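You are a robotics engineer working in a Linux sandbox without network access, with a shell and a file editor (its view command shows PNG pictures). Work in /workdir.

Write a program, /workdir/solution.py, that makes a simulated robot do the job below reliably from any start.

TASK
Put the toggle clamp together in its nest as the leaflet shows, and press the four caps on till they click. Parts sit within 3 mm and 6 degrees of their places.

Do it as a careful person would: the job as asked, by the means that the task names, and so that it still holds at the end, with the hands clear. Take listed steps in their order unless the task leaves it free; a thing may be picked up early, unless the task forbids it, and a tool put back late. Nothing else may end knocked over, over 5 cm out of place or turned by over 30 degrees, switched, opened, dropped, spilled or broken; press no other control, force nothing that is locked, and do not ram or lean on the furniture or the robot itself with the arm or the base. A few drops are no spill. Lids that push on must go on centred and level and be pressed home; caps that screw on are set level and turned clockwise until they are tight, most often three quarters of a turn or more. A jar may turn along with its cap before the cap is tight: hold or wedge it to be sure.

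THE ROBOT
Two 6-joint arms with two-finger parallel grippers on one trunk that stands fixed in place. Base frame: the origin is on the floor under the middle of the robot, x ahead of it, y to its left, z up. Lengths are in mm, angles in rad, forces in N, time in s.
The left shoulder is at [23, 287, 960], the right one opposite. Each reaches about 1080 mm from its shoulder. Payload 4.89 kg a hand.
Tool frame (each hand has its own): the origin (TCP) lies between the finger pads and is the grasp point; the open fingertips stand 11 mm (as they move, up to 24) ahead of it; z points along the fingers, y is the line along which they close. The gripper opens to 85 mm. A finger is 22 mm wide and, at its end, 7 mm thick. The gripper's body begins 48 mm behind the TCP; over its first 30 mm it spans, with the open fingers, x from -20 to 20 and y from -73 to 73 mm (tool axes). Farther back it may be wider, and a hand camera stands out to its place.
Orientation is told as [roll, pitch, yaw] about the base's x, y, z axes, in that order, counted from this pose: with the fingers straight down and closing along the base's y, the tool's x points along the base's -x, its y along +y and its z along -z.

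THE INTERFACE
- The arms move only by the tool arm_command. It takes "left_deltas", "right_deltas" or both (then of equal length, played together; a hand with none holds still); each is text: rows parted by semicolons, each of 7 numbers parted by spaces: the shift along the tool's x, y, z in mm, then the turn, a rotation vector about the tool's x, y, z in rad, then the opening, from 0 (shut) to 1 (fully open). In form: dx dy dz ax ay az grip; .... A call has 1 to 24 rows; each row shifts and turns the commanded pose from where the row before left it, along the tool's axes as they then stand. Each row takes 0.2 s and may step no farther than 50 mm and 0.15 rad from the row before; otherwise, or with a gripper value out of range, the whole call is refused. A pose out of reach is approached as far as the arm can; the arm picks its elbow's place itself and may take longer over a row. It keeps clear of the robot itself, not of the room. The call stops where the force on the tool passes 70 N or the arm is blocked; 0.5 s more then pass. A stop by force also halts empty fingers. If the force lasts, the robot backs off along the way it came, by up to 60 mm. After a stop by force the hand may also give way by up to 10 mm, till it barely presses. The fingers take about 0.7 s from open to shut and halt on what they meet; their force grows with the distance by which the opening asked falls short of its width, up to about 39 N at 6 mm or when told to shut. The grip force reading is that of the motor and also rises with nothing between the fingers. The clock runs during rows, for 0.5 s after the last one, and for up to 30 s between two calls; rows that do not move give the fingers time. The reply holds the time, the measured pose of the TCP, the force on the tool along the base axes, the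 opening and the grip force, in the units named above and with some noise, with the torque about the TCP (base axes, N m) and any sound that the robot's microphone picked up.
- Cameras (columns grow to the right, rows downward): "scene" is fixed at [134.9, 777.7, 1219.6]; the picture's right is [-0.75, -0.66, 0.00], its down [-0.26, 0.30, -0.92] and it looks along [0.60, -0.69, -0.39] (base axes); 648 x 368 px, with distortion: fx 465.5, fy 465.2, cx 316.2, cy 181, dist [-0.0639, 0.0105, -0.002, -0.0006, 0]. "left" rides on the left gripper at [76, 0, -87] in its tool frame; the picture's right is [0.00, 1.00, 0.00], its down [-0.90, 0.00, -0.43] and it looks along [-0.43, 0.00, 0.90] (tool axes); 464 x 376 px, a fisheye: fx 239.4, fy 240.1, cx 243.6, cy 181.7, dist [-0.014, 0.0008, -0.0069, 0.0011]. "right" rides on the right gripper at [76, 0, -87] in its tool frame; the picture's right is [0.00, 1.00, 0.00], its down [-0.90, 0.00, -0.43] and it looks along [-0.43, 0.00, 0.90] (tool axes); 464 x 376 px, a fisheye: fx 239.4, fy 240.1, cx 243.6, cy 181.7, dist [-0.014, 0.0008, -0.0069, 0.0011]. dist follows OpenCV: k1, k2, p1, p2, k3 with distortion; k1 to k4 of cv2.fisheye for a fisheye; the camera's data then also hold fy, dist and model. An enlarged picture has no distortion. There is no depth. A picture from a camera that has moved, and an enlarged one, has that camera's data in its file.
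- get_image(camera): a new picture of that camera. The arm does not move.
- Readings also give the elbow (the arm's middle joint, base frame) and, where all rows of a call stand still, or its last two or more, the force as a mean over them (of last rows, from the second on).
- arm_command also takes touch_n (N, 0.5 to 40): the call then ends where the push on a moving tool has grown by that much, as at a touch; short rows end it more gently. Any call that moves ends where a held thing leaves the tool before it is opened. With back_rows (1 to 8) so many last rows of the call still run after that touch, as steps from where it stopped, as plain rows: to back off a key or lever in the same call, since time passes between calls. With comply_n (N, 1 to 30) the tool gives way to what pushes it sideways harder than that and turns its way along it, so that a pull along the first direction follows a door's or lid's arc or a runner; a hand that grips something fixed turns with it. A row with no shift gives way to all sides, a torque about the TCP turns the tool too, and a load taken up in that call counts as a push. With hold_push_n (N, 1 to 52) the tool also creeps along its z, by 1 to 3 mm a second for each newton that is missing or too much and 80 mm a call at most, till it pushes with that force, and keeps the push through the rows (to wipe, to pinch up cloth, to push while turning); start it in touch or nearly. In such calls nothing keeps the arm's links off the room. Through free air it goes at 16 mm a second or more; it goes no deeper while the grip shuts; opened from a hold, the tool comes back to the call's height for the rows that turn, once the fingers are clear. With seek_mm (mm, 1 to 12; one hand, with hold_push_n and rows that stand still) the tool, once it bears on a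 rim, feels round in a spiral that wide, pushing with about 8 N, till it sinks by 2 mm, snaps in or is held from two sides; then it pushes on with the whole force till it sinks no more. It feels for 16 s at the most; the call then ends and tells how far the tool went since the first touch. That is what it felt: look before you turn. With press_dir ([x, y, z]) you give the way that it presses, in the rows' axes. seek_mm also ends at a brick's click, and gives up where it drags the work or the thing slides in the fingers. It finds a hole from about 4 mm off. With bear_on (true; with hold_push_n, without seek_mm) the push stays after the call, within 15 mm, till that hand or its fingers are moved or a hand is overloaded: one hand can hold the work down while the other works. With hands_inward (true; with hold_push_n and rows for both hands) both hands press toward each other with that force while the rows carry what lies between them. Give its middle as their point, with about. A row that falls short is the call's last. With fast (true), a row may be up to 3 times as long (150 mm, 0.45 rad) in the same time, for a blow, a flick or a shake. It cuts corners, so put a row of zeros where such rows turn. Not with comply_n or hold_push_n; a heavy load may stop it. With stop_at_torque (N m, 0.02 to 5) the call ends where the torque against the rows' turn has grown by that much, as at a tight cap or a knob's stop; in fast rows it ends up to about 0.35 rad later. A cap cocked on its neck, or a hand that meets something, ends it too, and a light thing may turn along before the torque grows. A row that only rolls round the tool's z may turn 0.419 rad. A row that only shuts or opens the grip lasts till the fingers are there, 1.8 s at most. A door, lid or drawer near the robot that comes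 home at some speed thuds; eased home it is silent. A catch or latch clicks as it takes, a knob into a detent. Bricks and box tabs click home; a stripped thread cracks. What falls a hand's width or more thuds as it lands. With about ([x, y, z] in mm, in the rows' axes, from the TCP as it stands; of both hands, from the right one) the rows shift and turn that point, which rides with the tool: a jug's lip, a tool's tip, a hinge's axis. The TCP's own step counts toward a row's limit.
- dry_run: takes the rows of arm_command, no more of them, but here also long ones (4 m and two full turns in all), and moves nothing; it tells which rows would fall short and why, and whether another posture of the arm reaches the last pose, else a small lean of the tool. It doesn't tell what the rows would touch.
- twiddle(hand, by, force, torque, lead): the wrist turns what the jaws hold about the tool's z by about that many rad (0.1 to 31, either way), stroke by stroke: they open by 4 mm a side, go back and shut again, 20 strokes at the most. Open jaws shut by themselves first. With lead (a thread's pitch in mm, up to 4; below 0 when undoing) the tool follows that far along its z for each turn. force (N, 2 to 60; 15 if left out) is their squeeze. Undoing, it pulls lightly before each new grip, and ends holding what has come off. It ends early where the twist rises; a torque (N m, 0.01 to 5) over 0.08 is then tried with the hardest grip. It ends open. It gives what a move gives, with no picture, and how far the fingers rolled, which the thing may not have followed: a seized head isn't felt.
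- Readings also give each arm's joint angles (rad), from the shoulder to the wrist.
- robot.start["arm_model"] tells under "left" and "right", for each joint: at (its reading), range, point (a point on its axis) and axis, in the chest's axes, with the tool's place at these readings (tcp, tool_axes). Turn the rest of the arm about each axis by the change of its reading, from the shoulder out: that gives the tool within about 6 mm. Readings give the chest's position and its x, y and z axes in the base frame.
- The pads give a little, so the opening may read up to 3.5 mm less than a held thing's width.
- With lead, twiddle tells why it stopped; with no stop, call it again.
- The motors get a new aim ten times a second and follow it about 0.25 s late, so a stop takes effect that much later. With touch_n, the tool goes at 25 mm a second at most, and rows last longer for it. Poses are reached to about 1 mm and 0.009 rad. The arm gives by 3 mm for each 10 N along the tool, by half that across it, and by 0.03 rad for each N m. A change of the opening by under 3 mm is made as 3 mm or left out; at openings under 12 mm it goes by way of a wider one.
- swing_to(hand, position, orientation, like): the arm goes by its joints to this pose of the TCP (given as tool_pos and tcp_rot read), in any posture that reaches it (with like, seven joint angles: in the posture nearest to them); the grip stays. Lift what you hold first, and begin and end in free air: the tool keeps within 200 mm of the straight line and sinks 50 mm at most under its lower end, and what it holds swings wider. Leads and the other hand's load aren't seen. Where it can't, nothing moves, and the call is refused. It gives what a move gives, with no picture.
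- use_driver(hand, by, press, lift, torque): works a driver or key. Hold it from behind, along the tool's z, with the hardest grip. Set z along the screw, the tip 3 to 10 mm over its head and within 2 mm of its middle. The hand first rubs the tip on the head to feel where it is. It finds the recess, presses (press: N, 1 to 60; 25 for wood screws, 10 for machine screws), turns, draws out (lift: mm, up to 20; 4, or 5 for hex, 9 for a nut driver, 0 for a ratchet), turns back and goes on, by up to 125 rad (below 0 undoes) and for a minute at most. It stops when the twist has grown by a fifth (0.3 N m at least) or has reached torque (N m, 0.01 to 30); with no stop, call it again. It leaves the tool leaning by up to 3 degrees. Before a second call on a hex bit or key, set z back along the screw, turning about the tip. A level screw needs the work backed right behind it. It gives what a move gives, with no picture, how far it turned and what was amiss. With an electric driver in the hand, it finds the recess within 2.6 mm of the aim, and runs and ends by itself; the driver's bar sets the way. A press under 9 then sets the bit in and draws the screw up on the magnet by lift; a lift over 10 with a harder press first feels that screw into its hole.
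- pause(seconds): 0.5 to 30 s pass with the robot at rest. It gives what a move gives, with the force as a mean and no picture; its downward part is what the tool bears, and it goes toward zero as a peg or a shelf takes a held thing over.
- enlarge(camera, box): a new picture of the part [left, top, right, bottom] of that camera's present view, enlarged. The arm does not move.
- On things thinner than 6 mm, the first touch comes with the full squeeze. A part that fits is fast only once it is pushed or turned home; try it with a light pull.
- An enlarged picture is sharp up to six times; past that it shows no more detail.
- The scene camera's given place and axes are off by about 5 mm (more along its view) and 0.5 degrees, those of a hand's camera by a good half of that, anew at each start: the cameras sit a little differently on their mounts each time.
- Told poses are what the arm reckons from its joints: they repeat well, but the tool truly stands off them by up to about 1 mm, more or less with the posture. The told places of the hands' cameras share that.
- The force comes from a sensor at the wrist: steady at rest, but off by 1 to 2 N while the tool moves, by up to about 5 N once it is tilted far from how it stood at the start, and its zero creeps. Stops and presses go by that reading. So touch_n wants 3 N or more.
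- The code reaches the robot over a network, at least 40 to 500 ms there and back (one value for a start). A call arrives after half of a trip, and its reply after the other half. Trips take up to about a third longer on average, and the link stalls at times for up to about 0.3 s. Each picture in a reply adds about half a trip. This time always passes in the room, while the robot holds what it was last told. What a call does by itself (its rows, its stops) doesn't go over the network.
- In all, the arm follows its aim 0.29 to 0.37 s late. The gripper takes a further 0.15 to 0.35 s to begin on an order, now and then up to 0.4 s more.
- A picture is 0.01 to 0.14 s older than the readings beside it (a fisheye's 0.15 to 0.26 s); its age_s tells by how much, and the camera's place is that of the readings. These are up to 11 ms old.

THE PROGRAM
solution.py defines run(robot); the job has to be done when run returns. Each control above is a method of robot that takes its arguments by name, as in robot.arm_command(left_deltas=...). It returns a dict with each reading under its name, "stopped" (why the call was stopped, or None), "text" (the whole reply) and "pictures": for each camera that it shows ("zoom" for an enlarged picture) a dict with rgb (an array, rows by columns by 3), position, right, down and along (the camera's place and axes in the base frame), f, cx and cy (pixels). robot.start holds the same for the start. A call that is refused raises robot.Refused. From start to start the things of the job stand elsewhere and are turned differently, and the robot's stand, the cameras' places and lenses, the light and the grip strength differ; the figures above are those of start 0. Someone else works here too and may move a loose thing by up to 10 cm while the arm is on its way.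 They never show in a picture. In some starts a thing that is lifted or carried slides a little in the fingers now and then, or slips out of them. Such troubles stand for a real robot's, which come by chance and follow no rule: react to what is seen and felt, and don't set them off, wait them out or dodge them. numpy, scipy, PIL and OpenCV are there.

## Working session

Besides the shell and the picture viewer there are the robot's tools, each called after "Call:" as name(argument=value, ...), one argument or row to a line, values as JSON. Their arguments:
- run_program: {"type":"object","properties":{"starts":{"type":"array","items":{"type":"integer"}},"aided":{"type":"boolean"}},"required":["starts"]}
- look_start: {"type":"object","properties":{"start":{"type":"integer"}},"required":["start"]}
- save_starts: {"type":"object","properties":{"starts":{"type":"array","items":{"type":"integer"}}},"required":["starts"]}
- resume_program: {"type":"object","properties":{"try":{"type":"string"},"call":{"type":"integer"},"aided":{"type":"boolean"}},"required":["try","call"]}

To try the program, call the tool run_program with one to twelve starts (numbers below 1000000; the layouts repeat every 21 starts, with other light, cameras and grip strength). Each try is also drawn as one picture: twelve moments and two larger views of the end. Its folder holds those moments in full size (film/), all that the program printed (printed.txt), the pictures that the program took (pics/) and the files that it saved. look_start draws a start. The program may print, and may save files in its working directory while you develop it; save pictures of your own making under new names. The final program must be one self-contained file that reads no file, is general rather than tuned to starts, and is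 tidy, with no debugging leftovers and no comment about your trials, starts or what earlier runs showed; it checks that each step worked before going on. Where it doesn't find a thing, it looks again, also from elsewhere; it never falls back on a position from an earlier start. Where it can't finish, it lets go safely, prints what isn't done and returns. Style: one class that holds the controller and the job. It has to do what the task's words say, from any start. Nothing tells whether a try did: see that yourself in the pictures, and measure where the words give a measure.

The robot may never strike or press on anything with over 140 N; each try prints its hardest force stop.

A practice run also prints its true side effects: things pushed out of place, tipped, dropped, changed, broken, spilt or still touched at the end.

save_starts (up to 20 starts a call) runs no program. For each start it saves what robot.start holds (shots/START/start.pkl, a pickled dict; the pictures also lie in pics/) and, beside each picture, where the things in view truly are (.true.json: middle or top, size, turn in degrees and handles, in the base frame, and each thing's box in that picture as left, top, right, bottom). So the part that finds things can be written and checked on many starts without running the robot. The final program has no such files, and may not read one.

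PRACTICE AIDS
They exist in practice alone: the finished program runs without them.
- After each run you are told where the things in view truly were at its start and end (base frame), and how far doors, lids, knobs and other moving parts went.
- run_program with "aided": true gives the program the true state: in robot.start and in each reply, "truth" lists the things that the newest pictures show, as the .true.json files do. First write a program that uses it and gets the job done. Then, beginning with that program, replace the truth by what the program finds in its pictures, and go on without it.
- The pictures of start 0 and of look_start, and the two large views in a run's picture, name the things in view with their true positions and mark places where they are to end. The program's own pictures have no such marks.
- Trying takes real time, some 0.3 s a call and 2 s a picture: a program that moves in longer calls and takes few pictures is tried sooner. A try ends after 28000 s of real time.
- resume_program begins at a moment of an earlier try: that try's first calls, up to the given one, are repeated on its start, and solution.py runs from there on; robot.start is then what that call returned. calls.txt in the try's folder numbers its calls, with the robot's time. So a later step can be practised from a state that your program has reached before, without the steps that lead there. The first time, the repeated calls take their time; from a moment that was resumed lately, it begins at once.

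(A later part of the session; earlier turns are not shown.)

```bash
cd /workdir; ls src dev; wc -l src/* solution.py; cmp solution.py /tmp/solution_020.py && echo same; cat src/70_job.py
```

```text
dev:
base.py
build.sh
calL.npy
calR.npy
collect.py
dragtest.py
drop.py
evalplan.py
evalsurvey.py
ex1.py
ex2.py
full.py
harness.py
lg
lib.py
lst.py
meas.py
mont.py
plan_map.py
raw.py
res.py
show.py
sub.py

src:
10_head.py
20_vision.py
30_motion.py
40_looking.py
50_finding.py
60_planning.py
70_job.py
90_run.py
   526 src/10_head.py
   317 src/20_vision.py
   138 src/30_motion.py
   197 src/40_looking.py
   314 src/50_finding.py
   152 src/60_planning.py
   324 src/70_job.py
     4 src/90_run.py
  1972 solution.py
  3944 total
same

    # ------------------------------------------------------------ handling

    def gripping(self, hand):
        """Whether the fingers still stand as far apart as the held part is wide."""
        return max(0.4, self.held.width - 4.5) < self.opening(hand) < self.held.width + 4

    def kept(self, hand):
        """Whether the hand still has its part; if not, note where to look for it."""
        if self.held is not None and not self.gripping(hand):
            self.lost.append(carry(self.tool(hand) @ self.held.in_hand, self.held.form.middle) * (1, 1, 0))
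            self.held = None
        return self.held is not None

    def release(self, hand, toppling=False):
        """Let go and rise. From a toppling part the fingers first back away and open further, lest it jam in them."""
        width, self.held = self.held.width, None
        self.set_gap(hand, width + 2 * PLAY)
        for back in (12, 38) if toppling else ():
            self.slide(hand, self.tool(hand) @ pose(-back * UP), 4, touch_n=10)
            self.set_gap(hand, min(width + 25, FULL_GAP))
        self.withdraw(hand, width)

    def withdraw(self, hand, width):
        """Rise from among the parts, at first along the fingers' faces."""
        tool = self.tool(hand)
        top = self.above(tool, width) if self.held is None else self.above_with_load(tool)
        start = shifted(tool, 12 * along_pads(tool))
        top[:2, 3] = start[:2, 3]
        rise = np.linspace(start, top, int(length(top - start) / 15) + 2)
        self.send(hand, [*np.linspace(tool, start, 4)[1:], *rise[1:]])

    def above_with_load(self, tool):
        rise = self.cruise() - carry(tool @ self.held.in_hand, self.held.form.sparse)[:, 2].min()
        return max(self.above(tool, self.held.width), shifted(tool, rise * UP), key=lambda frame: frame[2, 3])

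    def pinpoint(self, part, hand, views):
        """Look at a part from just over its grasp; return whether it still lies as the views showed it."""
        view, before = self.look(hand, middle_of(part), min(part.form.radius + 10, 70)), part.frame
        if len(seen_outline(view, part, [thing for thing in self.things if thing.fitted])[0]) < 15:
            return True
        tilt = 0.1 if part.name == "lower cheek" else 0.002 if part.name in SMALL else 0.015
        match(part, [*views, view], (2, 2, 1, tilt, tilt, 0.05), (3, 3, 4, 0.1, 0.1, 0.05), self.neighbours(part))
        edges, colours = agreement(view, part, self.neighbours(part))
        return edges > 0.5 and colours > 0.2 and pose_gap(part.form, before, part.frame) < 5

    def reach_for(self, move, views):
        """Bring the open fingers around a part; return whether they got there."""
        hand, part = move.hand, move.part
        grasp = part.frame @ move.hold
        near = shifted(grasp, 10 * along_pads(grasp))
        self.gap[hand] = move.width + 2 * PLAY
        self.travel(hand, shifted(self.above(grasp, move.width), (near - grasp)[:3, 3] * (1, 1, 0)))
        if self.slide(hand, near, 5, touch_n=TOUCH) or not self.pinpoint(part, hand, views):
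            return False
        grasp = part.frame @ move.hold
        self.slide(hand, shifted(grasp, 6 * along_pads(grasp)), 2)
        if part.name == "link" or part.name == "lower cheek" and not move.final:  # thin, so held as low as may be
            self.slide(hand, shifted(grasp, -4.5 * UP), 0.6, touch_n=3)
        elif self.slide(hand, grasp, 1, touch_n=TOUCH):
            self.slide(hand, shifted(self.tool(hand), 0.5 * UP))
        return (self.tool(hand) - grasp)[2, 3] < (0.8 if part.name == "link" else 2)

    def pick(self, move, views):
        """Take a part and lift it; return whether the hand has it."""
        hand, part = move.hand, move.part
        part.frame = move.source
        if not self.reach_for(move, views):
            self.withdraw(hand, move.width)
            return False
        self.set_gap(hand, 0)
        part.in_hand, part.width, part.move = inverse(self.tool(hand)) @ part.frame, move.width, move
        part.in_hand[1] = inverse(move.hold)[1]
        part.in_hand[:3, :3] = Rotation.from_matrix(part.in_hand[:3, :3]).as_matrix()
        self.held = part
        if not self.gripping(hand):
            self.release(hand)
            return False
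        self.forget(part)
        part.form = self.shapes[part.name]
        self.withdraw(hand, move.width)
        return self.kept(hand)

    def check_hold(self, hand):
        """See how the part sits in the fingers, in which it may have slid; return whether that is clear."""
        part, tool = self.held, self.tool(hand)
        part.frame = tool @ part.in_hand
        view = self.look(hand, middle_of(part), min(part.form.radius + 30, 80))
        across, sight = tool[:3, 1], middle_of(part) - view.camera[:3, 3]
        depth = unit(sight - across * (across @ sight))
        tilt = 0.005 if part.name in ROUND else 0.02
        share = match(part, [view], (0.8, 0.6, 0.15, tilt, tilt, 0.01), (5, 0.6, 5, 0.02, 0.2, 0.02),
                      axes=np.c_[np.cross(across, depth), across, depth])
        if share > 0.6:
            part.in_hand = inverse(tool) @ part.frame
        return share > 0.6

    def hover(self, hand, goal, height):
        """Carry the held part to a height over a goal; return whether the hand still has it."""
        tool = goal @ inverse(self.held.in_hand)
        self.travel(hand, self.above_with_load(tool))
        if self.kept(hand):
            self.slide(hand, shifted(tool, height * UP), 5, touch_n=TOUCH)
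        return self.kept(hand)

    def set_down(self, hand, goal, fall=0):
        """Lower the held part onto a goal, or to a fall above it, and let go; return whether it lies there."""
        part = self.held
        if self.hover(hand, goal, fall + 12):
            self.slide(hand, shifted(goal @ inverse(part.in_hand), (fall - 1 if fall else -5) * UP), 0.8, touch_n=TOUCH)
        if not self.kept(hand):
            self.withdraw(hand, part.width)
            return False
        part.frame = self.tool(hand) @ part.in_hand
        if part.fallen and part.name not in SMALL:  # it may topple, and has to be looked for
            self.lost.append(middle_of(part))
            self.release(hand, toppling=True)
            return False
        part.fallen = False
        self.things.append(part)
        self.release(hand)
        return True

    def drag(self, part, hand, tool, shift):
        """Put the shut fingertips on a part and slide it by a shift; it then has to be looked for."""
        self.gap[hand] = 0
        self.travel(hand, self.above(tool, 0))
        blocked = self.slide(hand, shifted(tool, 3 * UP), 5, touch_n=TOUCH)
        if not blocked and self.slide(hand, shifted(tool, -6 * UP), 0.6, touch_n=3):
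            self.slide(hand, shifted(self.tool(hand), shift), 2, **self.pressing(hand, 6))
        self.withdraw(hand, 0)
        self.forget(part)
        self.lost.append(middle_of(part) + shift)
        self.setbacks.append(tool)

    def insert(self, hand, goal, entry):
        """Lower the held part from the height entry into its seat, feeling for it; return whether it went in."""
        part = self.held
        tool = goal @ inverse(part.in_hand)

        def short():
            return self.kept(hand) and (self.tool(hand) - tool)[2, 3] > 3.5
        self.slide(hand, shifted(tool, (entry + 3) * UP), 2, touch_n=TOUCH)
        if part.name == "spindle":  # it would turn in the fingers under a push, so it tries places along its axis
            for offset in (0, 0.9, -0.9, 0.45, -0.45, 1.6, -1.6):
                if short():
                    trial = shifted(tool, offset * goal[:3, 2])
                    self.slide(hand, shifted(self.tool(hand), 2.5 * UP), 1)
                    self.slide(hand, shifted(trial, (entry + 1) * UP), 1)
                    self.slide(hand, shifted(trial, -UP), 0.6, touch_n=3)
        else:
            self.slide(hand, shifted(tool, -UP), 1.2, touch_n=5)
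            for _ in range(1 if part.name in ROUND else 2):  # a flat part has two holes to find
                if short():
                    self.stand(hand, 4, seek_mm=3, **self.pressing(hand, 10))
        if short() or not self.kept(hand):
            return False
        if part.name not in ROUND:  # a small stir frees a hole that hangs on the taper of its pin
            here = self.tool(hand)
            self.send(hand, [shifted(here, spot) for spot in at_height(ring(1.2, count=10), 0)] + [here] * 2)
        return True

    def press_cap(self, hand):
        """Press the held cap on; return whether it clicked."""
        before = self.clicks
        for force in (32, 45):
            if self.clicks == before:
                self.stand(hand, 12, **self.pressing(hand, force))
        self.slide(hand, shifted(self.tool(hand), 0.3 * UP))
        return self.clicks > before

    def deliver(self, move):
        """Fit the held part into its seat, or else put it back; return whether it is fitted."""
        hand, part, goal = move.hand, self.held, shifted(move.goal, move.fall * UP)
        entry = max({"pin": 20, "spindle": 43}.get(part.name, PIN_TIP) - goal[2, 3], 0)
        for _ in range(2):
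            if not self.hover(hand, goal, entry + 8) or not self.check_hold(hand):
                break
            if pose_gap(part.form, part.in_hand, inverse(move.hold)) > 5.5 and np.isinf(
                    self.strain(hand, (goal @ inverse(part.in_hand))[None], move.width, self.obstacles(), True)[0]):
                break
            if self.insert(hand, goal, entry):
                part.clicked = part.name == "cap" and self.press_cap(hand)
                self.release(hand)
                return self.confirm(part, move.goal, hand)
            if not self.kept(hand):
                break
            self.withdraw(hand, move.width)
        self.withdraw(hand, move.width)
        if self.kept(hand):
            self.set_down(hand, move.source)
        elif part.name != "cap" and length((self.lost[-1] - carry(goal, part.form.middle))[:2]) < 15:
            return self.confirm(part, move.goal, hand)  # it slipped out over its seat and may have dropped in
        return False

    def confirm(self, part, seat, hand):
        """Look whether a part that has left the hand lies in its seat, and if it does not, where else."""
        self.things.append(part)
        views = []
        for sight in SLANTS:
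            part.frame = seat
            views.append(self.go_and_look(hand, middle_of(part), max(part.form.radius + 15, 50), 200, sight=sight))
            share = match(part, views, *SEAT_SPREADS, self.neighbours(part))
            if share > 0.75 - 0.1 * (len(views) - 1) and lies_in(part, seat):
                part.frame, part.fitted = seat, True
                return True
        if share < 0.6:
            self.forget(part)
            self.lost.append(middle_of(part))
        return False

    # ------------------------------------------------------------ the job

    def next_move(self, name, seat, choosy):
        """The part to handle next for a step, and how, if there is a way. What lies in the way is cleared first."""
        for stray in filter(self.in_the_way, self.loose()):
            tries = sum(length(tool[:3, 3] - middle_of(stray)) < stray.form.radius + 15 for tool in self.setbacks)
            usable = stray.name == name and (name in SMALL or not stray.fallen)
            if not usable and tries < 6 and (move := self.plan(stray, None)):
                return move.part, move
        if not self.look_for(lambda: bool(self.loose(name))):
            raise RuntimeError(f"no {name} is to be seen")
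        wanted = sorted(self.loose(name), key=lambda thing: (thing.extra, length(middle_of(thing) - seat[:3, 3])))
        for part in wanted:
            if move := self.plan(part, seat, choosy):
                return move.part, move
        return wanted[0], None

    def fit_part(self, name, seat):
        """Work on one step of the leaflet; return whether it is done, or else a mishap has broken it off.

        Every part is looked at closely before it is taken.
        """
        inspected, detours = None, 0
        for _ in range(20):
            part, move = self.next_move(name, seat, detours == 0)
            hand = self.best_hand(middle_of(part), 200) if move is None else move.hand
            if inspected is None or inspected.hand != hand or length(inspected.point - middle_of(part)) > 15:
                inspected = SimpleNamespace(hand=hand, point=middle_of(part), views=self.inspect(part, hand))
                self.find_lost()
                continue
            if move is None and (drag := self.best_drag(part)):
                self.drag(part, *drag)
                return False
            if move is None or detours > 3:
                break
            if not self.pick(move, inspected.views):
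                self.setbacks.append(move.source @ move.hold)
                return False
            if not (self.deliver(move) if move.final else self.set_down(hand, move.goal, move.fall)):
                self.setbacks.append(move.goal @ move.hold)
                return False
            if move.final:
                return True
            inspected, detours = None, detours + (move.part.name == name)
        raise RuntimeError(f"there is no way to fit the {name}")

    def prepare(self):
        self.find_workplace()
        for hand in HANDS:
            self.calibrate(hand)
        if not self.hands:
            raise RuntimeError("no hand has a clear view of the nest")
        self.survey()
        for hand in self.hands:
            self.feel_bench(hand)
        self.look_for(self.complete)

    def assemble(self):
        mishaps = 0
        while self.steps_left():
            name, seat = self.steps_left()[0]
            if mishaps > 6 or self.readings["t"] > TIME_LIMIT:
                raise RuntimeError(f"the {name} could not be fitted")
            mishaps = 0 if self.fit_part(name, self.arm_shift() @ seat if name == "spindle" else seat) else mishaps + 1
            if mishaps:
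                self.find_lost()
                self.check_pins()

    def steps_left(self):
        fitted = [thing for thing in self.things if thing.fitted]
        return [(name, seat) for name, seat in STEPS if not any(
            thing.name == name and length(middle_of(thing) - carry(seat, thing.form.middle)) < 6 for thing in fitted)]

    def arm_shift(self):
        """How the arm, which has play on its pins, lies off its seat."""
        arm = next(thing for thing in self.things if thing.name == "arm" and thing.fitted)
        seat, end = arm.frame, carry(arm.frame, (115, -2, 12))
        view = self.go_and_look(next(iter(self.hands)), end, 50, 190)
        fit(arm, [view], (0.3, 1.5, 0.05, 1e-3, 1e-3, 0.015), (2.5, 2, 1.4, 1, 0.7, 0.5), self.neighbours(arm))
        found, arm.frame = arm.frame, seat
        return pose(carry(found, (130.4, -2, 6)) - carry(seat, (130.4, -2, 6)))

    def let_go(self):
        """Put a held part back where it was taken, or else down where it is."""
        if self.held is None:
            return
        hand = self.held.move.hand
        try:
            self.set_down(hand, self.held.move.source)
        except (RuntimeError, self.robot.Refused):
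            if self.kept(hand):
                self.slide(hand, shifted(self.tool(hand), -(self.tool(hand)[2, 3] + PLATE) * UP), 4, touch_n=TOUCH)
                self.lost.append(self.tool(hand)[:3, 3] * (1, 1, 0))
                self.release(hand)

    def attempt(self, *tasks):
        """Do some tasks in turn; return whether all of them ended well."""
        try:
            for task in tasks:
                task()
        except (RuntimeError, self.robot.Refused) as trouble:
            print(f"Trouble: {trouble}.")
            return False
        return True

    def run(self):
        if any(self.attempt(self.prepare) for _ in range(2)):
            if not self.attempt(self.assemble):
                any(self.attempt(self.let_go, self.survey, self.assemble) for _ in range(2))
            self.attempt(self.let_go, lambda: self.travel(HANDS[0], self.parking(HANDS[0])))
        undone = [f"fit the {name}" for name, _ in self.steps_left()]
        undone += ["click a cap home" for cap in self.things if cap.name == "cap" and cap.fitted and not cap.clicked]
        print(f"Not done: {', '.join(undone)}." if undone else "The clamp is assembled and its four caps have clicked.")
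```

```bash
cd /workdir; cat src/30_motion.py; grep -n "def turn_cap" -A32 src/20_vision.py; cat /tmp/e12.py; cat dev/sub.py dev/build.sh
```

```text
class ClampAssembler:
    """Finds the parts, plans how to hold them and fits them one by one. Poses are in the nest's frame."""

    def __init__(self, robot):
        self.robot = robot
        self.readings = robot.start
        self.shapes = build_shapes()
        self.base = {camera: np.eye(4) for camera in (*HANDS, "scene")}  # the base frame, as each camera reckons it
        self.correction = {camera: np.eye(4) for camera in self.base}
        self.bench_colour = {camera: np.log(BENCH_BROWN) for camera in self.base}
        self.mount = {hand: inverse(self.tool(hand)) @ camera_pose(robot.start["pictures"][hand]) for hand in HANDS}
        self.aim = {hand: self.tool(hand) for hand in HANDS}  # the commanded poses, in the base frame
        self.gap = {hand: FULL_GAP for hand in HANDS}
        self.bench = None  # its least and greatest x and y
        self.nest = self.thing("nest", np.eye(4))
        self.leaflet = None
        self.things = []
        self.hands = {}  # those that reach the nest, with the views by which each was calibrated
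        self.held = None
        self.lost = []  # places where a part went missing
        self.setbacks = []  # poses of the tool at which taking or fitting a part failed
        self.clicks = 0

    def thing(self, name, frame):
        return SimpleNamespace(name=name, form=self.shapes[name], frame=frame, edges=0.0, colours=0.0,
                               fitted=False, extra=False, fallen=False, clicked=False)

    # ------------------------------------------------------------ moving

    def tool(self, hand):
        rotation = Rotation.from_euler("xyz", self.readings[f"{hand}_tcp_rot"]).as_matrix() @ FINGERS_DOWN
        return self.base[hand] @ pose(self.readings[f"{hand}_tool_pos"], rotation)

    def opening(self, hand):
        return self.readings[f"{hand}_gripper_width"]

    def command(self, hand, steps, **options):
        """One call that shifts and turns the commanded pose by steps; return why it stopped, if it did."""
        rows = [(*step[:3, 3], *angles(step[:3, :3]), self.gap[hand] / FULL_GAP) for step in steps]
        text = ";".join(" ".join(f"{value:.5f}" for value in row) for row in rows)
        self.readings = self.robot.arm_command(**{f"{hand}_deltas": text}, **options)
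        sounds = [line for line in self.readings["text"].splitlines() if line.startswith("heard")]
        self.clicks += sum(line.count("snap") for line in sounds)
        aim = reduce(np.matmul, steps, self.aim[hand])
        error = inverse(self.base[hand] @ aim) @ self.tool(hand)
        trust = 1 if self.readings["stopped"] or "hold_push_n" in options or length(error[:3, 3]) > 3 else 0.2
        self.aim[hand] = aim @ pose(trust * error[:3, 3], turn(*trust * angles(error[:3, :3])))
        return self.readings["stopped"]

    def send(self, hand, poses, **options):
        """Lead the tool through poses; return why it stopped, if it did."""
        return self.command(hand, inverse([self.base[hand] @ self.aim[hand], *poses[:-1]]) @ np.array(poses), **options)

    def stand(self, hand, rows=1, **options):
        return self.command(hand, [np.eye(4)] * rows, **options)

    def slide(self, hand, goal, step=40.0, **options):
        """Move in a straight line; return why it stopped, if it did."""
        start = self.tool(hand)
        shift, spin = goal[:3, 3] - start[:3, 3], angles(goal[:3, :3] @ start[:3, :3].T)
        count = int(max(min(length(shift) / step, 22), length(spin) / 0.13)) + 1
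        poses = [pose(start[:3, 3] + share * shift, turn(*share * spin) @ start[:3, :3])
                 for share in np.arange(1, count + 1) / count]
        return self.send(hand, poses, **options)

    def pressing(self, hand, force):
        """The options of a call that pushes straight down with a force."""
        return {"hold_push_n": force, "press_dir": (-self.tool(hand)[2, :3]).tolist()}

    def set_gap(self, hand, gap):
        self.gap[hand] = gap
        self.stand(hand)

    def joints(self, hand, tools):
        return joints_for(hand, inverse(self.base[hand]) @ tools)

    def room_clearance(self, points):
        """How far points lie from the leaflet's stand and from the walls behind the bench and to its right."""
        stand = np.abs(carry(inverse(self.leaflet.frame), points) - STAND_MIDDLE) - STAND_EXTENT
        walls = (self.bench[1] + WALL_GAP - points[..., :2]).min(-1)
        return np.minimum(walls, length(np.maximum(stand, 0), axis=-1) + np.minimum(stand.max(-1), 0) - 6)

    def arm_clearance(self, hand, joints, gap=FULL_GAP):
        """For postures: how clear of the room the arm and its gripper are, and the gripper's lowest height."""
        tools, balls = arm_at(hand, joints)
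        balls, hull = carry(self.base[hand], balls), carry_all(self.base[hand] @ tools, gripper_hull(gap))
        arm = np.minimum(self.room_clearance(balls), balls[..., 2] - 30).min(1) - ARM_RADIUS
        return np.minimum(arm, self.room_clearance(hull).min(1)), hull[..., 2].min(1)

    def cruise(self):
        """The height above which hands and what they carry may travel."""
        return max([CRUISE] + [points_of(thing)[:, 2].max() + 10 for thing in self.things if thing.fallen])

    def route(self, hand, goal):
        """Poses that lead the tool to a goal by the arm's joints, clear of the room and of the parts."""
        ends = self.joints(hand, np.array([self.tool(hand), goal]))[0]
        gap, load = self.gap[hand], gripper_hull(self.gap[hand])[:1]
        if self.held is not None:
            gap, load = self.held.width, carry(self.held.in_hand, thinned(self.held.form.sparse, 12))

        def margins(joints):
            room, lowest = self.arm_clearance(hand, joints, gap)
            carried = carry_all(self.base[hand] @ arm_at(hand, joints)[0], load)
            heights = np.c_[lowest, carried[..., 2].min(1)] - self.cruise()
            return np.c_[room, self.room_clearance(carried).min(1), heights]
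        least = np.minimum(margins(ends).min(0) - 2, (8, 8, -4, -4))
        tucked = np.c_[ends[:, 0], np.tile(TUCKED, (2, 1)), ends[:, 5]]
        for first, second in sorted(product((0, 0.1, 0.25, 0.5, 1), repeat=2), key=sum):
            stops = [ends[0], *(ends + np.array([[first], [second]]) * (tucked - ends)), ends[1]]
            joints = np.vstack([np.linspace(a, b, 60) for a, b in zip(stops, stops[1:])])
            if (margins(joints[::2]) >= least).all():
                return list(self.base[hand] @ paced(hand, joints))
        raise RuntimeError(f"the {hand} arm has no free way")

    def travel(self, hand, goal, exactly=True):
        """Go to a goal (if not exactly, as far as the arm can) through free air, with the other arm out of the way."""
        other = HANDS[hand == "right"]
        for mover, end in ((other, self.parking(other)), (hand, goal)):
            if mover == other and length((self.tool(other) - end)[:3, 3]) < 20:
                continue
            poses = self.route(mover, end) + [end]
            while poses:
                stopped = self.send(mover, poses[:24])
                if stopped and self.held is not None and self.opening(hand) < self.held.width / 2:
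                    return
                short = length((self.tool(mover) - poses[:24][-1])[:3, 3]) > 7
                if stopped or short and exactly:
                    raise RuntimeError(f"the {mover} arm did not get through ({stopped or 'it fell short'})")
                poses = [] if short else poses[24:]

    def parking(self, hand):
        """A pose drawn back from the bench, turned as far outward as the room allows."""
        outward = -np.sign(WRIST_OFFSET[hand]) * np.arange(0.7, -0.8, -0.1)
        ahead = np.arctan2(*(inverse(self.base["scene"])[:2, 3] - ARM_BASE["left"][:2] * (1, 0))[::-1])
        joints = np.c_[ahead + outward, np.tile((*TUCKED, 0), (len(outward), 1))]
        return self.base[hand] @ arm_at(hand, joints)[0][np.argmax(self.arm_clearance(hand, joints)[0] > 40)]
170:def turn_cap(cap, views):
171-    """Turn a cap's pose end for end if the views show its dark hole at the other end."""
172-    shades = []
173-    for z, out in ((0, -1), (12.8, 1)):
174-        hole, rim = (carry(cap.frame, at_height(ring(radius), z)) for radius in (3.6, 5.6))
175-        ratios = [np.median(np.divide(*(colours_at(view, points).mean(1) + 10 for points in (hole, rim))))
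176-                  for view in views if visible(view, rim).all() and pixels_per_mm(view, rim[0]) > 1
177-                  and out * unit(view.camera[:3, 3] - rim[0]) @ cap.frame[:3, 2] > 0.5]
178-        shades.append(np.mean(ratios) if ratios else 0.8)
179-    if shades[1] < shades[0]:
180-        cap.frame = cap.frame @ pose((0, 0, 13), turn(x=np.pi))
181-
182-
183-def match(thing, views, near, far, others=(), axes=np.eye(3)):
184-    """Fit a thing that is most likely within the spread near of its pose, else within far.
185-
186-    Return the share of its edges that the views then bear out.
187-    """
188-    start, centre = thing.frame, middle_of(thing)
189-    jolts = np.random.default_rng(0).normal(size=(24, 6)) * far * 0.7
190-    best = (-1.0, start)
191-    for spread, widest, jolt in [(near, 2, np.zeros(6)), *((far, widest, np.zeros(6)) for widest in (3, 6, 10)),
192-                                 *((far, 4, jolt) for jolt in jolts)]:
193-        thing.frame = pose(centre + axes @ jolt[:3], turn(*axes @ jolt[3:])) @ pose(-centre) @ start
194-        fit(thing, views, spread, np.geomspace(widest, 0.45, 4 + widest // 2), others, axes)
195-        edges, colours = np.mean([agreement(view, thing, others) for view in views], 0)
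196-        if edges > best[0] + 0.04 and (colours > 0.2 or spread is near):
197-            best = (edges, thing.frame)
198-        if best[0] > 0.86:
199-            break
200-    share, thing.frame = best
201-    return share
202-
exec(open('/workdir/dev/lib.py').read())
sh=build_shapes(); rows=[]; crops=[]
def measures(v,frame,z):
    col=lambda r:colours_at(v,carry(frame,at_height(ring(r),z))).mean(1)
    return [np.median((col(3.6)+10)/(col(5.6)+10))]+[np.median((col(a)+4)/(col(b)+4)) for a,b in ((2.5,6),(3,6),(2.5,5.6),(2,5.6))]
for r in sorted(glob.glob('/workdir/runs/01[3-9]_*')):
    fs=sorted(glob.glob(r+'/v*.pkl')); prev=None; n=0
    for f in fs[12:]:
        d=pickle.load(open(f,'rb'))
        if prev is not None:
            v=None
            for t in d['state']['things']:
                if t['name']=='cap' and not t['fitted'] and n<40:
                    if v is None: v=SimpleNamespace(**prev[1]['view']); v.smooth=None
                    for z,o in ((0,-1),(12.8,1)):
                        rim=carry(t['frame'],at_height(ring(6),z)); cs=o*unit(v.camera[:3,3]-rim[0])@t['frame'][:3,2]
                        if cs>.4 and pixels_per_mm(v,rim[0])>1 and visible(v,rim).all():
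                            if v.smooth is None: v.smooth=cv2.GaussianBlur(np.float32(v.rgb),(0,0),.7)
                            u=SimpleNamespace(form=sh['cap'],frame=t['frame'])
                            e=agreement(v,u)
                            if e[0]>.7:
                                n+=1; p=project(v,rim).mean(0); s=pixels_per_mm(v,rim[0])
                                crop=cv2.warpAffine(v.rgb,np.float32([[3/s,0,40-p[0]*3/s],[0,3/s,40-p[1]*3/s]]),(80,80))
                                rows.append((o,t['frame'][2,2],cs,s,*measures(v,t['frame'],z))); crops.append((prev[0][14:],crop))
        prev=(f,d)
pickle.dump((rows,crops),open('/tmp/capstat.pkl','wb'))
R=np.array(rows)
for nm,m in (('closed standing',(R[:,0]>0)&(R[:,1]>.9)),('closed lying',(R[:,0]>0)&(R[:,1]<.9)),('hole',R[:,0]<0)):
    print(nm,m.sum()); print(np.percentile(R[m,4:],[0,1,5,50,95,100],axis=0).round(2))
pick=list(np.flatnonzero(R[:,0]<0)[:30])+list(np.flatnonzero(R[:,0]>0)[np.argsort(R[R[:,0]>0,5])[:30]])
ims=[]
for k in pick:
    im=np.uint8(255*(cv2.resize(crops[k][1],None,fx=1.6,fy=1.6)/255.)**.6); cv2.putText(im,'%s %.2f %.2f'%('HC'[int(R[k,0]>0)],R[k,4],R[k,5]),(1,12),0,.42,(255,255,0),1); ims.append(im)
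grid(ims,10,'/tmp/m.png')
def sub(p, *pairs):
    p='/workdir/'+p; s=open(p).read()
    for a,b in pairs:
        assert s.count(a)==1,(p,a,s.count(a))
        s=s.replace(a,b)
    open(p,'w').write(s)
def between(p,a,b,new):
    p='/workdir/'+p; s=open(p).read(); i=s.index(a); j=s.index(b,i) if b else len(s)
    open(p,'w').write(s[:i]+new+s[j:])
#!/bin/bash
# usage: dev/build.sh [harness]  -> solution.py (final form without an argument)
cd /workdir
if [ -n "$1" ]; then cat src/*.py dev/harness.py dev/$1.py > solution.py; else cat src/*.py > solution.py; fi
python -m py_compile solution.py && wc -l solution.py
```

```bash
cd /workdir; cat src/60_planning.py; sed -n 1,140p src/10_head.py; ls; ls tries | tail -25
```

```text
    # ------------------------------------------------------------ planning

    def obstacles(self, *ignored):
        """Maps of the heights of all things but the ignored ones, each with the things made wider by some more."""
        heights = self.heights([thing for thing in [self.nest, *self.things] if all(thing is not i for i in ignored)])
        return [cv2.dilate(heights, disc(radius)) for radius in (0, 1, 2.2, 5)]

    def crowding(self, tools, skin, maps):
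        """The cost of how near a skin comes to the obstacles at these poses."""
        points = carry_all(np.float32(tools), np.float32(skin))
        cells = self.cells(points)
        gaps = np.array([(points[..., 2] - heights[cells]).min(1) for heights in maps])
        return np.where(gaps[0] < 0.4, np.inf, 0.4 * ramp(gaps[0], 2, 0.4) + (2, 0.8, 0.3) @ (gaps[1:] < 0.4))

    def strain(self, hand, tools, width, maps, thorough):
        """The cost of bringing the gripper down to these poses: of its fingertips alone, or thoroughly."""
        costs = np.full(len(tools), np.inf)
        tilt = np.arccos(np.clip(-tools[:, 2, 2], -1, 1))
        good = np.flatnonzero((tilt < 1.2) & (np.abs(tools[:, 2, 1]) < 0.78))
        if len(good):
            low, easy = self.joints(hand, tools[good])
            high, easy_above = self.joints(hand, self.above(tools[good], width))
            easy &= easy_above & (np.abs(low - high)[:, 5] < 1)
            good, low, high = good[easy], low[easy], high[easy]
        if len(good):
            skin = gripper_skin(width) if thorough else fingertip_corners(width)
            costs[good] = (self.crowding(tools[good], skin, maps) + 0.6 * tilt[good] + 0.4 * ramp(low[:, 2], 0.55, 0.28)
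                           + 0.08 * np.abs(low[:, 5]))
            if thorough:
                room = np.minimum(*(self.arm_clearance(hand, joints, width + 2 * PLAY)[0] for joints in (low, high)))
                sight = carry_all(tools[good], np.linspace(0.2, 0.9, 30)[:, None] * self.mount[hand][:3, 3])
                blind = (sight[..., 2] < maps[-1][self.cells(sight)]).any(1)
                costs[good] += np.where(room < 4, np.inf, ramp(room, 25, 4)) + 0.8 * blind + self.bad_luck(tools[good])
        return costs

    def bad_luck(self, tools):
        """The cost of poses that are like ones at which something has failed."""
        return sum(ramp(length(off[:, :3, 3], axis=1), 20, 8) * ramp(length(off[:, :3, :3], axis=(1, 2)), 1, 0)
                   for off in (tools - tool for tool in self.setbacks))

    def above(self, tools, width):
        """The poses straight above these at which the gripper may travel."""
        corners = np.vstack([box_skin(corners, 200) for corners in gripper_boxes(width)])
        lowest = (tools[..., 2, :3] @ corners.T).min(-1) + tools[..., 2, 3]
        return shifted(tools, np.maximum(self.cruise() + 12 - lowest, 30)[..., None] * UP)

    def least_strain(self, hand, frames, costs, holds, width, maps, limits):
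        """For each hold: the least cost of having a part at one of the frames, if under its limit, and at which."""
        tools, columns = frames[:, None] @ holds, np.arange(len(holds))
        totals, unsure = np.full(tools.shape[:2], np.inf), costs[:, None] < limits
        totals[unsure] = costs[np.nonzero(unsure)[0]] + self.strain(hand, tools[unsure], width, maps, False)
        while True:
            rows = totals.argmin(0)
            new = unsure[rows, columns] & (totals[rows, columns] < limits)
            if not new.any():
                return totals[rows, columns], rows
            at = rows[new], columns[new]
            totals[at], unsure[at] = costs[at[0]] + self.strain(hand, tools[at], width, maps, True), False

    def best_move(self, part, goals, goal_costs, maps, final):
        """The best way for one hand to take a part and set it down at one of the goals, if there is one.

        A small part may be let go a little above its goal where the fingers need the room.
        """
        falls = np.array([0, 3, 6] if part.name == "bush" or part.name == "cap" and not final else [0])
        sources, ends = twins(part.name, part.frame), np.vstack([shifted(goals, fall * UP) for fall in falls])
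        end_costs = np.add.outer(0.25 * falls, np.broadcast_to(goal_costs, len(goals))).ravel()
        best, least = None, 100.0
        grips = all_holds(part.name, False) + ([] if final else all_holds(part.name, True))
        for hand, holds in product(self.hands, grips):
            for batch in np.array_split(np.argsort(holds.costs), len(holds.costs) // 100 + 1):
                tools, totals = holds.tools[batch], holds.costs[batch]
                taking, source = self.least_strain(hand, sources, np.zeros(len(sources)), tools, holds.width, maps,
                                                   least - totals - end_costs.min())
                placing, end = self.least_strain(hand, ends, end_costs, tools, holds.width, maps,
                                                 least - totals - taking)
                k = np.argmin(totals + taking + placing)
                if totals[k] + taking[k] + placing[k] < least:
                    least, (fall, goal) = totals[k] + taking[k] + placing[k], divmod(end[k], len(goals))
                    best = SimpleNamespace(part=part, hand=hand, cost=least, width=holds.width, hold=tools[k],
                                           source=sources[source[k]], goal=goals[goal], fall=falls[fall], final=final)
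        return best

    def free_places(self, part):
        """Poses at which a part can rest on the open bench in front of the nest, and their costs."""
        room = cv2.distanceTransform(np.uint8(self.obstacles(part)[0] <= -PLATE), cv2.DIST_L2, 3)
        spots = at_height(np.mgrid[-300:301:15, self.bench[0, 1] + 45:-50:12].reshape(2, -1).T, 0)
        afar = sum(ramp(length(carry(inverse(self.base[hand]), spots)[:, :2] - ARM_BASE[hand][:2], axis=1), 780, 1000)
                   for hand in self.hands) + length(spots - (40, -100, 0), axis=1) / 700
        frames, costs, seat = [], [], next(seat for name, seat in STEPS if name == part.name)
        leans = TOPPLES if part.fallen and part.name not in ROUND else ()
        for posture in self.postures(part.name, -PLATE, leans)[::1 if part.name in SMALL else 2]:
            points = carry(posture, thinned(part.form.sparse, 6))
            points = points - points.mean(0) * (1, 1, 0) + spots[:, None]
            clear = np.minimum(room[self.cells(points)], points[..., 1] - self.bench[0, 1] - 15).min(1)
            spot = np.argmin(afar + 2 * ramp(clear, 45, 15) + 100 * (clear < 15))
            frame = shifted(posture, points[spot, 0] - carry(posture, thinned(part.form.sparse, 6)[0]))
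            askew = Rotation.from_matrix(twins(part.name, frame)[:, :3, :3] @ seat[:3, :3].T).magnitude().min()
            if clear[spot] >= 15:
                frames += list(twins(part.name, frame))
                cost = afar[spot] + (3 if part.name in SMALL else 0.5) * askew + 2 * (bool(leans) and frame[2, 2] < 0.9)
                costs += [cost] * (len(frames) - len(costs))
        return np.array(frames), costs

    def aside(self, part, *ignored):
        """The best way to put a part down where both hands can take it, turned as nearly as may be like its seat."""
        return self.best_move(part, *self.free_places(part), self.obstacles(part, *ignored), False)

    def plan(self, part, seat, choosy=True):
        """The next move that brings a part to its seat or nearer to it; without a seat, out of the way."""
        direct = None if seat is None else self.best_move(part, twins(part.name, seat), 0, self.obstacles(part), True)
        if direct is not None and (direct.cost < 3 or not choosy):
            return direct
        detour = self.aside(part)
        if detour is not None:
            futile = pose_gap(part.form, detour.goal, detour.source) < 10
            return direct if futile or direct is not None and direct.cost < detour.cost + 1.2 else detour
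        if direct is None:
            for other in sorted(self.loose(), key=lambda other: length(middle_of(other) - middle_of(part)))[1:4]:
                if self.aside(part, other) is not None:
                    return self.aside(other)
        return direct

    def best_drag(self, part):
        """The hand, the pose and the shift by which shut fingers can best slide a part into the open, if any can."""
        points, maps, all_maps = points_of(part), self.obstacles(part), self.obstacles()
        others = [other for other in [self.nest, *self.things] if other is not part]
        room = cv2.distanceTransform(np.uint8(maps[0] < points[:, 2].min() + 1.5), cv2.DIST_L2, 3)

        def hindrance(shift):
            clashes = sum(sunk(self.thing(part.name, shifted(part.frame, share * shift + UP)), others)
                          for share in (0.1, 0.25, 0.5, 0.75, 1))
            return 50 * clashes + ramp(room[self.cells(points + shift)], 30, 0).mean()
        shift = min(at_height(ring(DRAG, count=16), 0), key=hindrance)
        spots = thinned(points[points[:, 2] > self.heights([part])[self.cells(points)] - 1], 6)
        frames, levers = np.array([pose(spot) for spot in spots]), length((spots - points.mean(0))[:, :2], axis=1) / 15
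        holds = np.array([pose(2 * UP, turn(z=yaw) @ turn(y=lean) @ FINGERS_DOWN)
                          @ pose((11 * np.sign(lean), 0, -fingertip(0)))  # the fingertips' lower edge
                          for yaw in circle(12) for lean in (-0.6, -0.2, 0.2, 0.6)])
        best, least = None, 100.0
        for hand in self.hands:
            costs, rows = self.least_strain(hand, frames, levers, holds, 0, all_maps, np.full(len(holds), least))
            tools = frames[rows] @ holds
            costs += self.strain(hand, shifted(tools, shift), 0, maps, True)
            if costs.min() < least:
                best, least = (hand, tools[costs.argmin()], shift), costs.min()
        return best

    def loose(self, *names):
        """The known parts that are not fitted yet; with names, those of these kinds."""
        return [thing for thing in self.things if thing.name in (names or GRIPS) and not thing.fitted]
"""Assemble the toggle clamp in its nest, in the order of the leaflet.

Lengths are in mm, angles in rad and poses are 4 x 4 matrices. The nest's frame has its origin on the
plate under socket A, x along the plate toward the spindle's block, y away from the label and z up.
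"""
from functools import cache, reduce
from itertools import product
from types import SimpleNamespace

import cv2
import numpy as np
from scipy.optimize import least_squares
from scipy.spatial.transform import Rotation

HANDS = ("right", "left")
UP = np.array([0.0, 0.0, 1.0])
FINGERS_DOWN = np.diag([-1.0, 1.0, -1.0])
FULL_GAP = 85.0
NOMINAL_BENCH_HEIGHT = 740.0
BENCH_BROWN = np.array([144.0, 109.0, 86.0])
WALL_GAP = 10.0  # between the bench and the walls
LEAFLET_OUTLINE, LEAFLET_SLOPE = ((-210, 0), (210, 0), (210, 297), (-210, 297)), np.radians(60)
STAND_MIDDLE, STAND_EXTENT = (0, 148.5, -150), (210, 148.5, 150)  # the leaflet and all behind it, in its frame
PLATE = 8.0  # thickness of the nest's plate and of the parts board
SOCKETS = {"A": (0.0, 0.0), "B": (-1.0, 33.0), "C": (0.0, 68.0), "D": (50.0, 66.0)}
SOCKET_FLOOR, PIN_TIP = 13.0, 49.0
FIXTURES, SMALL = ("board", "rest"), ("pin", "bush", "cap")
TILTS = {"pin": (0, 95.8), "bush": (0, 90), "cap": (0, 90), "lower cheek": (-9,), "spindle": (92,)}  # at rest, degrees
ROUND = (*SMALL, "spindle")

# A grip is a point between the pads, the turn that lays y along the closing line, the part's width there and
# the extents in x and z of the faces that the pads touch.
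GRIPS = {
    "pin": [((0, 0, 19), (0, 0, 0), 8, (0, 0), (-12, 12))],
    "bush": [((0, 0, 6), (0, 0, 0), 14, (0, 0), (-6, 6))],
    "cap": [((0, 0, 6), (0, 0, 0), 16, (0, 0), (-6, 5.5))],
    "spindle": [((0, 0, -39), (0, 0, 0), 8, (0, 0), (-20, 20))],
    "link": [((0, 17.5, 4), (0, 0, np.pi / 2), 19, (-17, 17), (-4, 2))],
    "lower cheek": [((9, -1.5, 2), (0, 0, 0), 35, (-18, 16), (-2, 2))],
    "upper cheek": [((32, -17, 12), (0, 0, 0), 4, (-30, 30), (-8, 7))],
    "arm": [((x, -1.7, 6), (0, 0, 0), 22.5, (-20, 20), (-6, 6)) for x in (40, 60)],
    "handle": [((-0.2, 7, 6), (0, 0, np.pi / 2), 23.7, (-12, 13), (-6, 6))],
}
CHEEK_FACES = [((x, y, 2), (np.pi / 2, 0, 0), 4, (-10, 10), (-12, 12))
               for x, y in ((-4, -2), (54, -2), (50, 30), (50, 64))]
ROUGH_GRIPS = {  # good enough to shift a part, not to fit it; from any side
    "bush": [((0, 0, 6), (np.pi / 2, 0, 0), 12, (-5, 5), (-5, 5))],
    "cap": [((0, 0, 6.5), (np.pi / 2, 0, 0), 13, (-2, 2), (-2, 2))],
    "spindle": [((0, 0, z), (0, 0, 0), width, (0, 0), (-half, half))
                for z, width, half in ((-73, 20, 8), (0, 8, 11), (15, 13.6, 3))],
    "link": [((0, 17.5, 2), (np.pi / 2, 0, 0), 4, (-8, 8), (-24, 24)), ((0, 17.5, 4), (0, 0, 0), 54, (-2, 2), (-4, 2))],
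    "arm": [*(((x, -1.7, 6), (0, 0, 0), 22.5, (-20, 20), (-6, 6)) for x in (22, 60, 80, 100)),
            *(((x, -1.7, 6), (np.pi / 2, 0, 0), 12, (-20, 20), (-11, 11)) for x in (25, 75, 105))],
    "handle": [((-66, 33, 6), (0, 0, 0), 22, (-20, 12), (-7, 7)),
               ((-66, 33, 6), (np.pi / 2, 0, 0), 18, (-20, 12), (-9, 9)), *GRIPS["handle"]],
    "lower cheek": [*(((0, y, 2), (bank, 0, 0), width, (-9, 25), (top - 4, top)) for bank, y, width, top in
                      ((-0.3, -1.5, 36, -3), (-0.14, -1.5, 36, 0), (0.14, -2, 37, 0), (0.3, -3, 38, -3))),
                    ((32, -17, -8), (0, 0, 0), 4, (-30, 30), (-7, 8)), *CHEEK_FACES],
    "upper cheek": [((9, -1.5, 2), (0, 0, 0), 35, (-18, 16), (-2, 2)), *GRIPS["upper cheek"], *CHEEK_FACES],
}

TOPPLES = ((0.85, 0), (-0.85, 0), (0, 1.1), (0, -1.1))  # leans from which a flat part falls back on its underside
SLANTS = ((0, 0.6, -1), (0.6, 0, -1), (-0.6, 0, -1))  # lines of sight for checking the work
SEAT_SPREADS = ((0.7, 0.7, 1.5, 0.01, 0.01, 0.015), (2, 2, 8, 0.15, 0.15, 0.03))  # of a part seated, and not
CAMERA_SPREAD = (2, 2, 3, 0.005, 0.005, 0.005)  # how far a hand camera may sit from its told place
PLAY = 3.0  # between each open finger and the part
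TOUCH = 4.0  # N
DRAG = 30.0  # how far a part is slid when the fingers cannot get around it
CRUISE = 72.0  # only a part that has fallen may reach this height, so hands travel above it
TIME_LIMIT = 3000.0  # s

ARM_BASE = {"left": np.array([60.0, 420.0, 960.0]), "right": np.array([60.0, -420.0, 960.0])}
WRIST_OFFSET = {"left": -134.0, "right": 134.0}
UPPER_ARM, FOREARM, WRIST_LINK, WRIST_TO_TCP = 425.0, 392.0, 100.0, 242.0
ARM_RADIUS = 62.0
TUCKED = (-0.2, 1.9, 0.0, 0.0)  # shoulder, elbow, pitch and bank of an arm that is drawn back


# ---------------------------------------------------------------- poses

inverse = np.linalg.inv
length = np.linalg.norm


def turn(x=0.0, y=0.0, z=0.0):
    """The rotation matrix of a rotation vector."""
    return cv2.Rodrigues(np.array([x, y, z], float))[0]


def turns(amounts, axis):
    """The matrices of many rotations about one axis (0, 1 or 2)."""
    return Rotation.from_rotvec(np.outer(amounts, np.eye(3)[axis])).as_matrix()


def angles(rotation):
    """The rotation vector of a rotation matrix."""
    return Rotation.from_matrix(rotation).as_rotvec()


def pose(place=(0, 0, 0), rotation=np.eye(3)):
    result = np.eye(4)
    result[:3, :3], result[:3, 3] = rotation, place
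    return result


def shifted(poses, by):
    result = np.array(poses)
    result[..., :3, 3] += by
    return result


def carry(frame, points):
    """Points that are told in a frame, in the axes in which the frame is told."""
    return np.asarray(points, float) @ frame[:3, :3].T + frame[:3, 3]


def carry_all(frames, points):
    return points @ frames[:, :3, :3].transpose(0, 2, 1) + frames[:, None, :3, 3]


def unit(vectors):
    return vectors / np.maximum(np.linalg.norm(vectors, axis=-1, keepdims=True), 1e-9)


def ramp(values, low, high):
    """0 at low and 1 at high, and so beyond them."""
    return np.clip((values - low) / (high - low), 0, 1)


def circle(count):
    return np.arange(count) * 2 * np.pi / count


def disc(radius):
    return np.uint8(np.hypot(*np.mgrid[-int(radius):int(radius) + 1, -int(radius):int(radius) + 1]) <= radius + 0.3)


def on_socket(socket, z, rotation=np.eye(3)):
    return pose((*SOCKETS[socket], z), rotation)

__pycache__
dev
pics
runs
shots
solution.py
src
start0ls: cannot access 'tries': No such file or directory
```

```bash
cd /workdir; ls runs | tail -25; ls runs/021_147* | head; sed -n 680,695p runs/021*147*/calls.txt | cut -c1-400; cat runs/021*147*/printed.txt | tail
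```

```text
019_start130
019_start135
019_start140
019_start143
020_start101
020_start103
020_start144
020_start146
020_start152
020_start92
020_start93
020_start94
020_start95
020_start96
021_start147
021_start148
021_start149
021_start150
021_start151
021_start153
021_start154
021_start97
021_start98
021_start99
022_start147
680 1706.5 s arm_command
681 1707.8 s arm_command
682 1709.6 s arm_command
683 1714.9 s arm_command
684 1716.3 s arm_command
685 1718.5 s arm_command
686 1719.9 s arm_command
687 1720.0 s enlarge
688 1723.5 s arm_command
Trouble: the left arm did not get through (it fell short).
The clamp is assembled and its four caps have clicked.ls: cannot access 'runs/021_147*': No such file or directory
```

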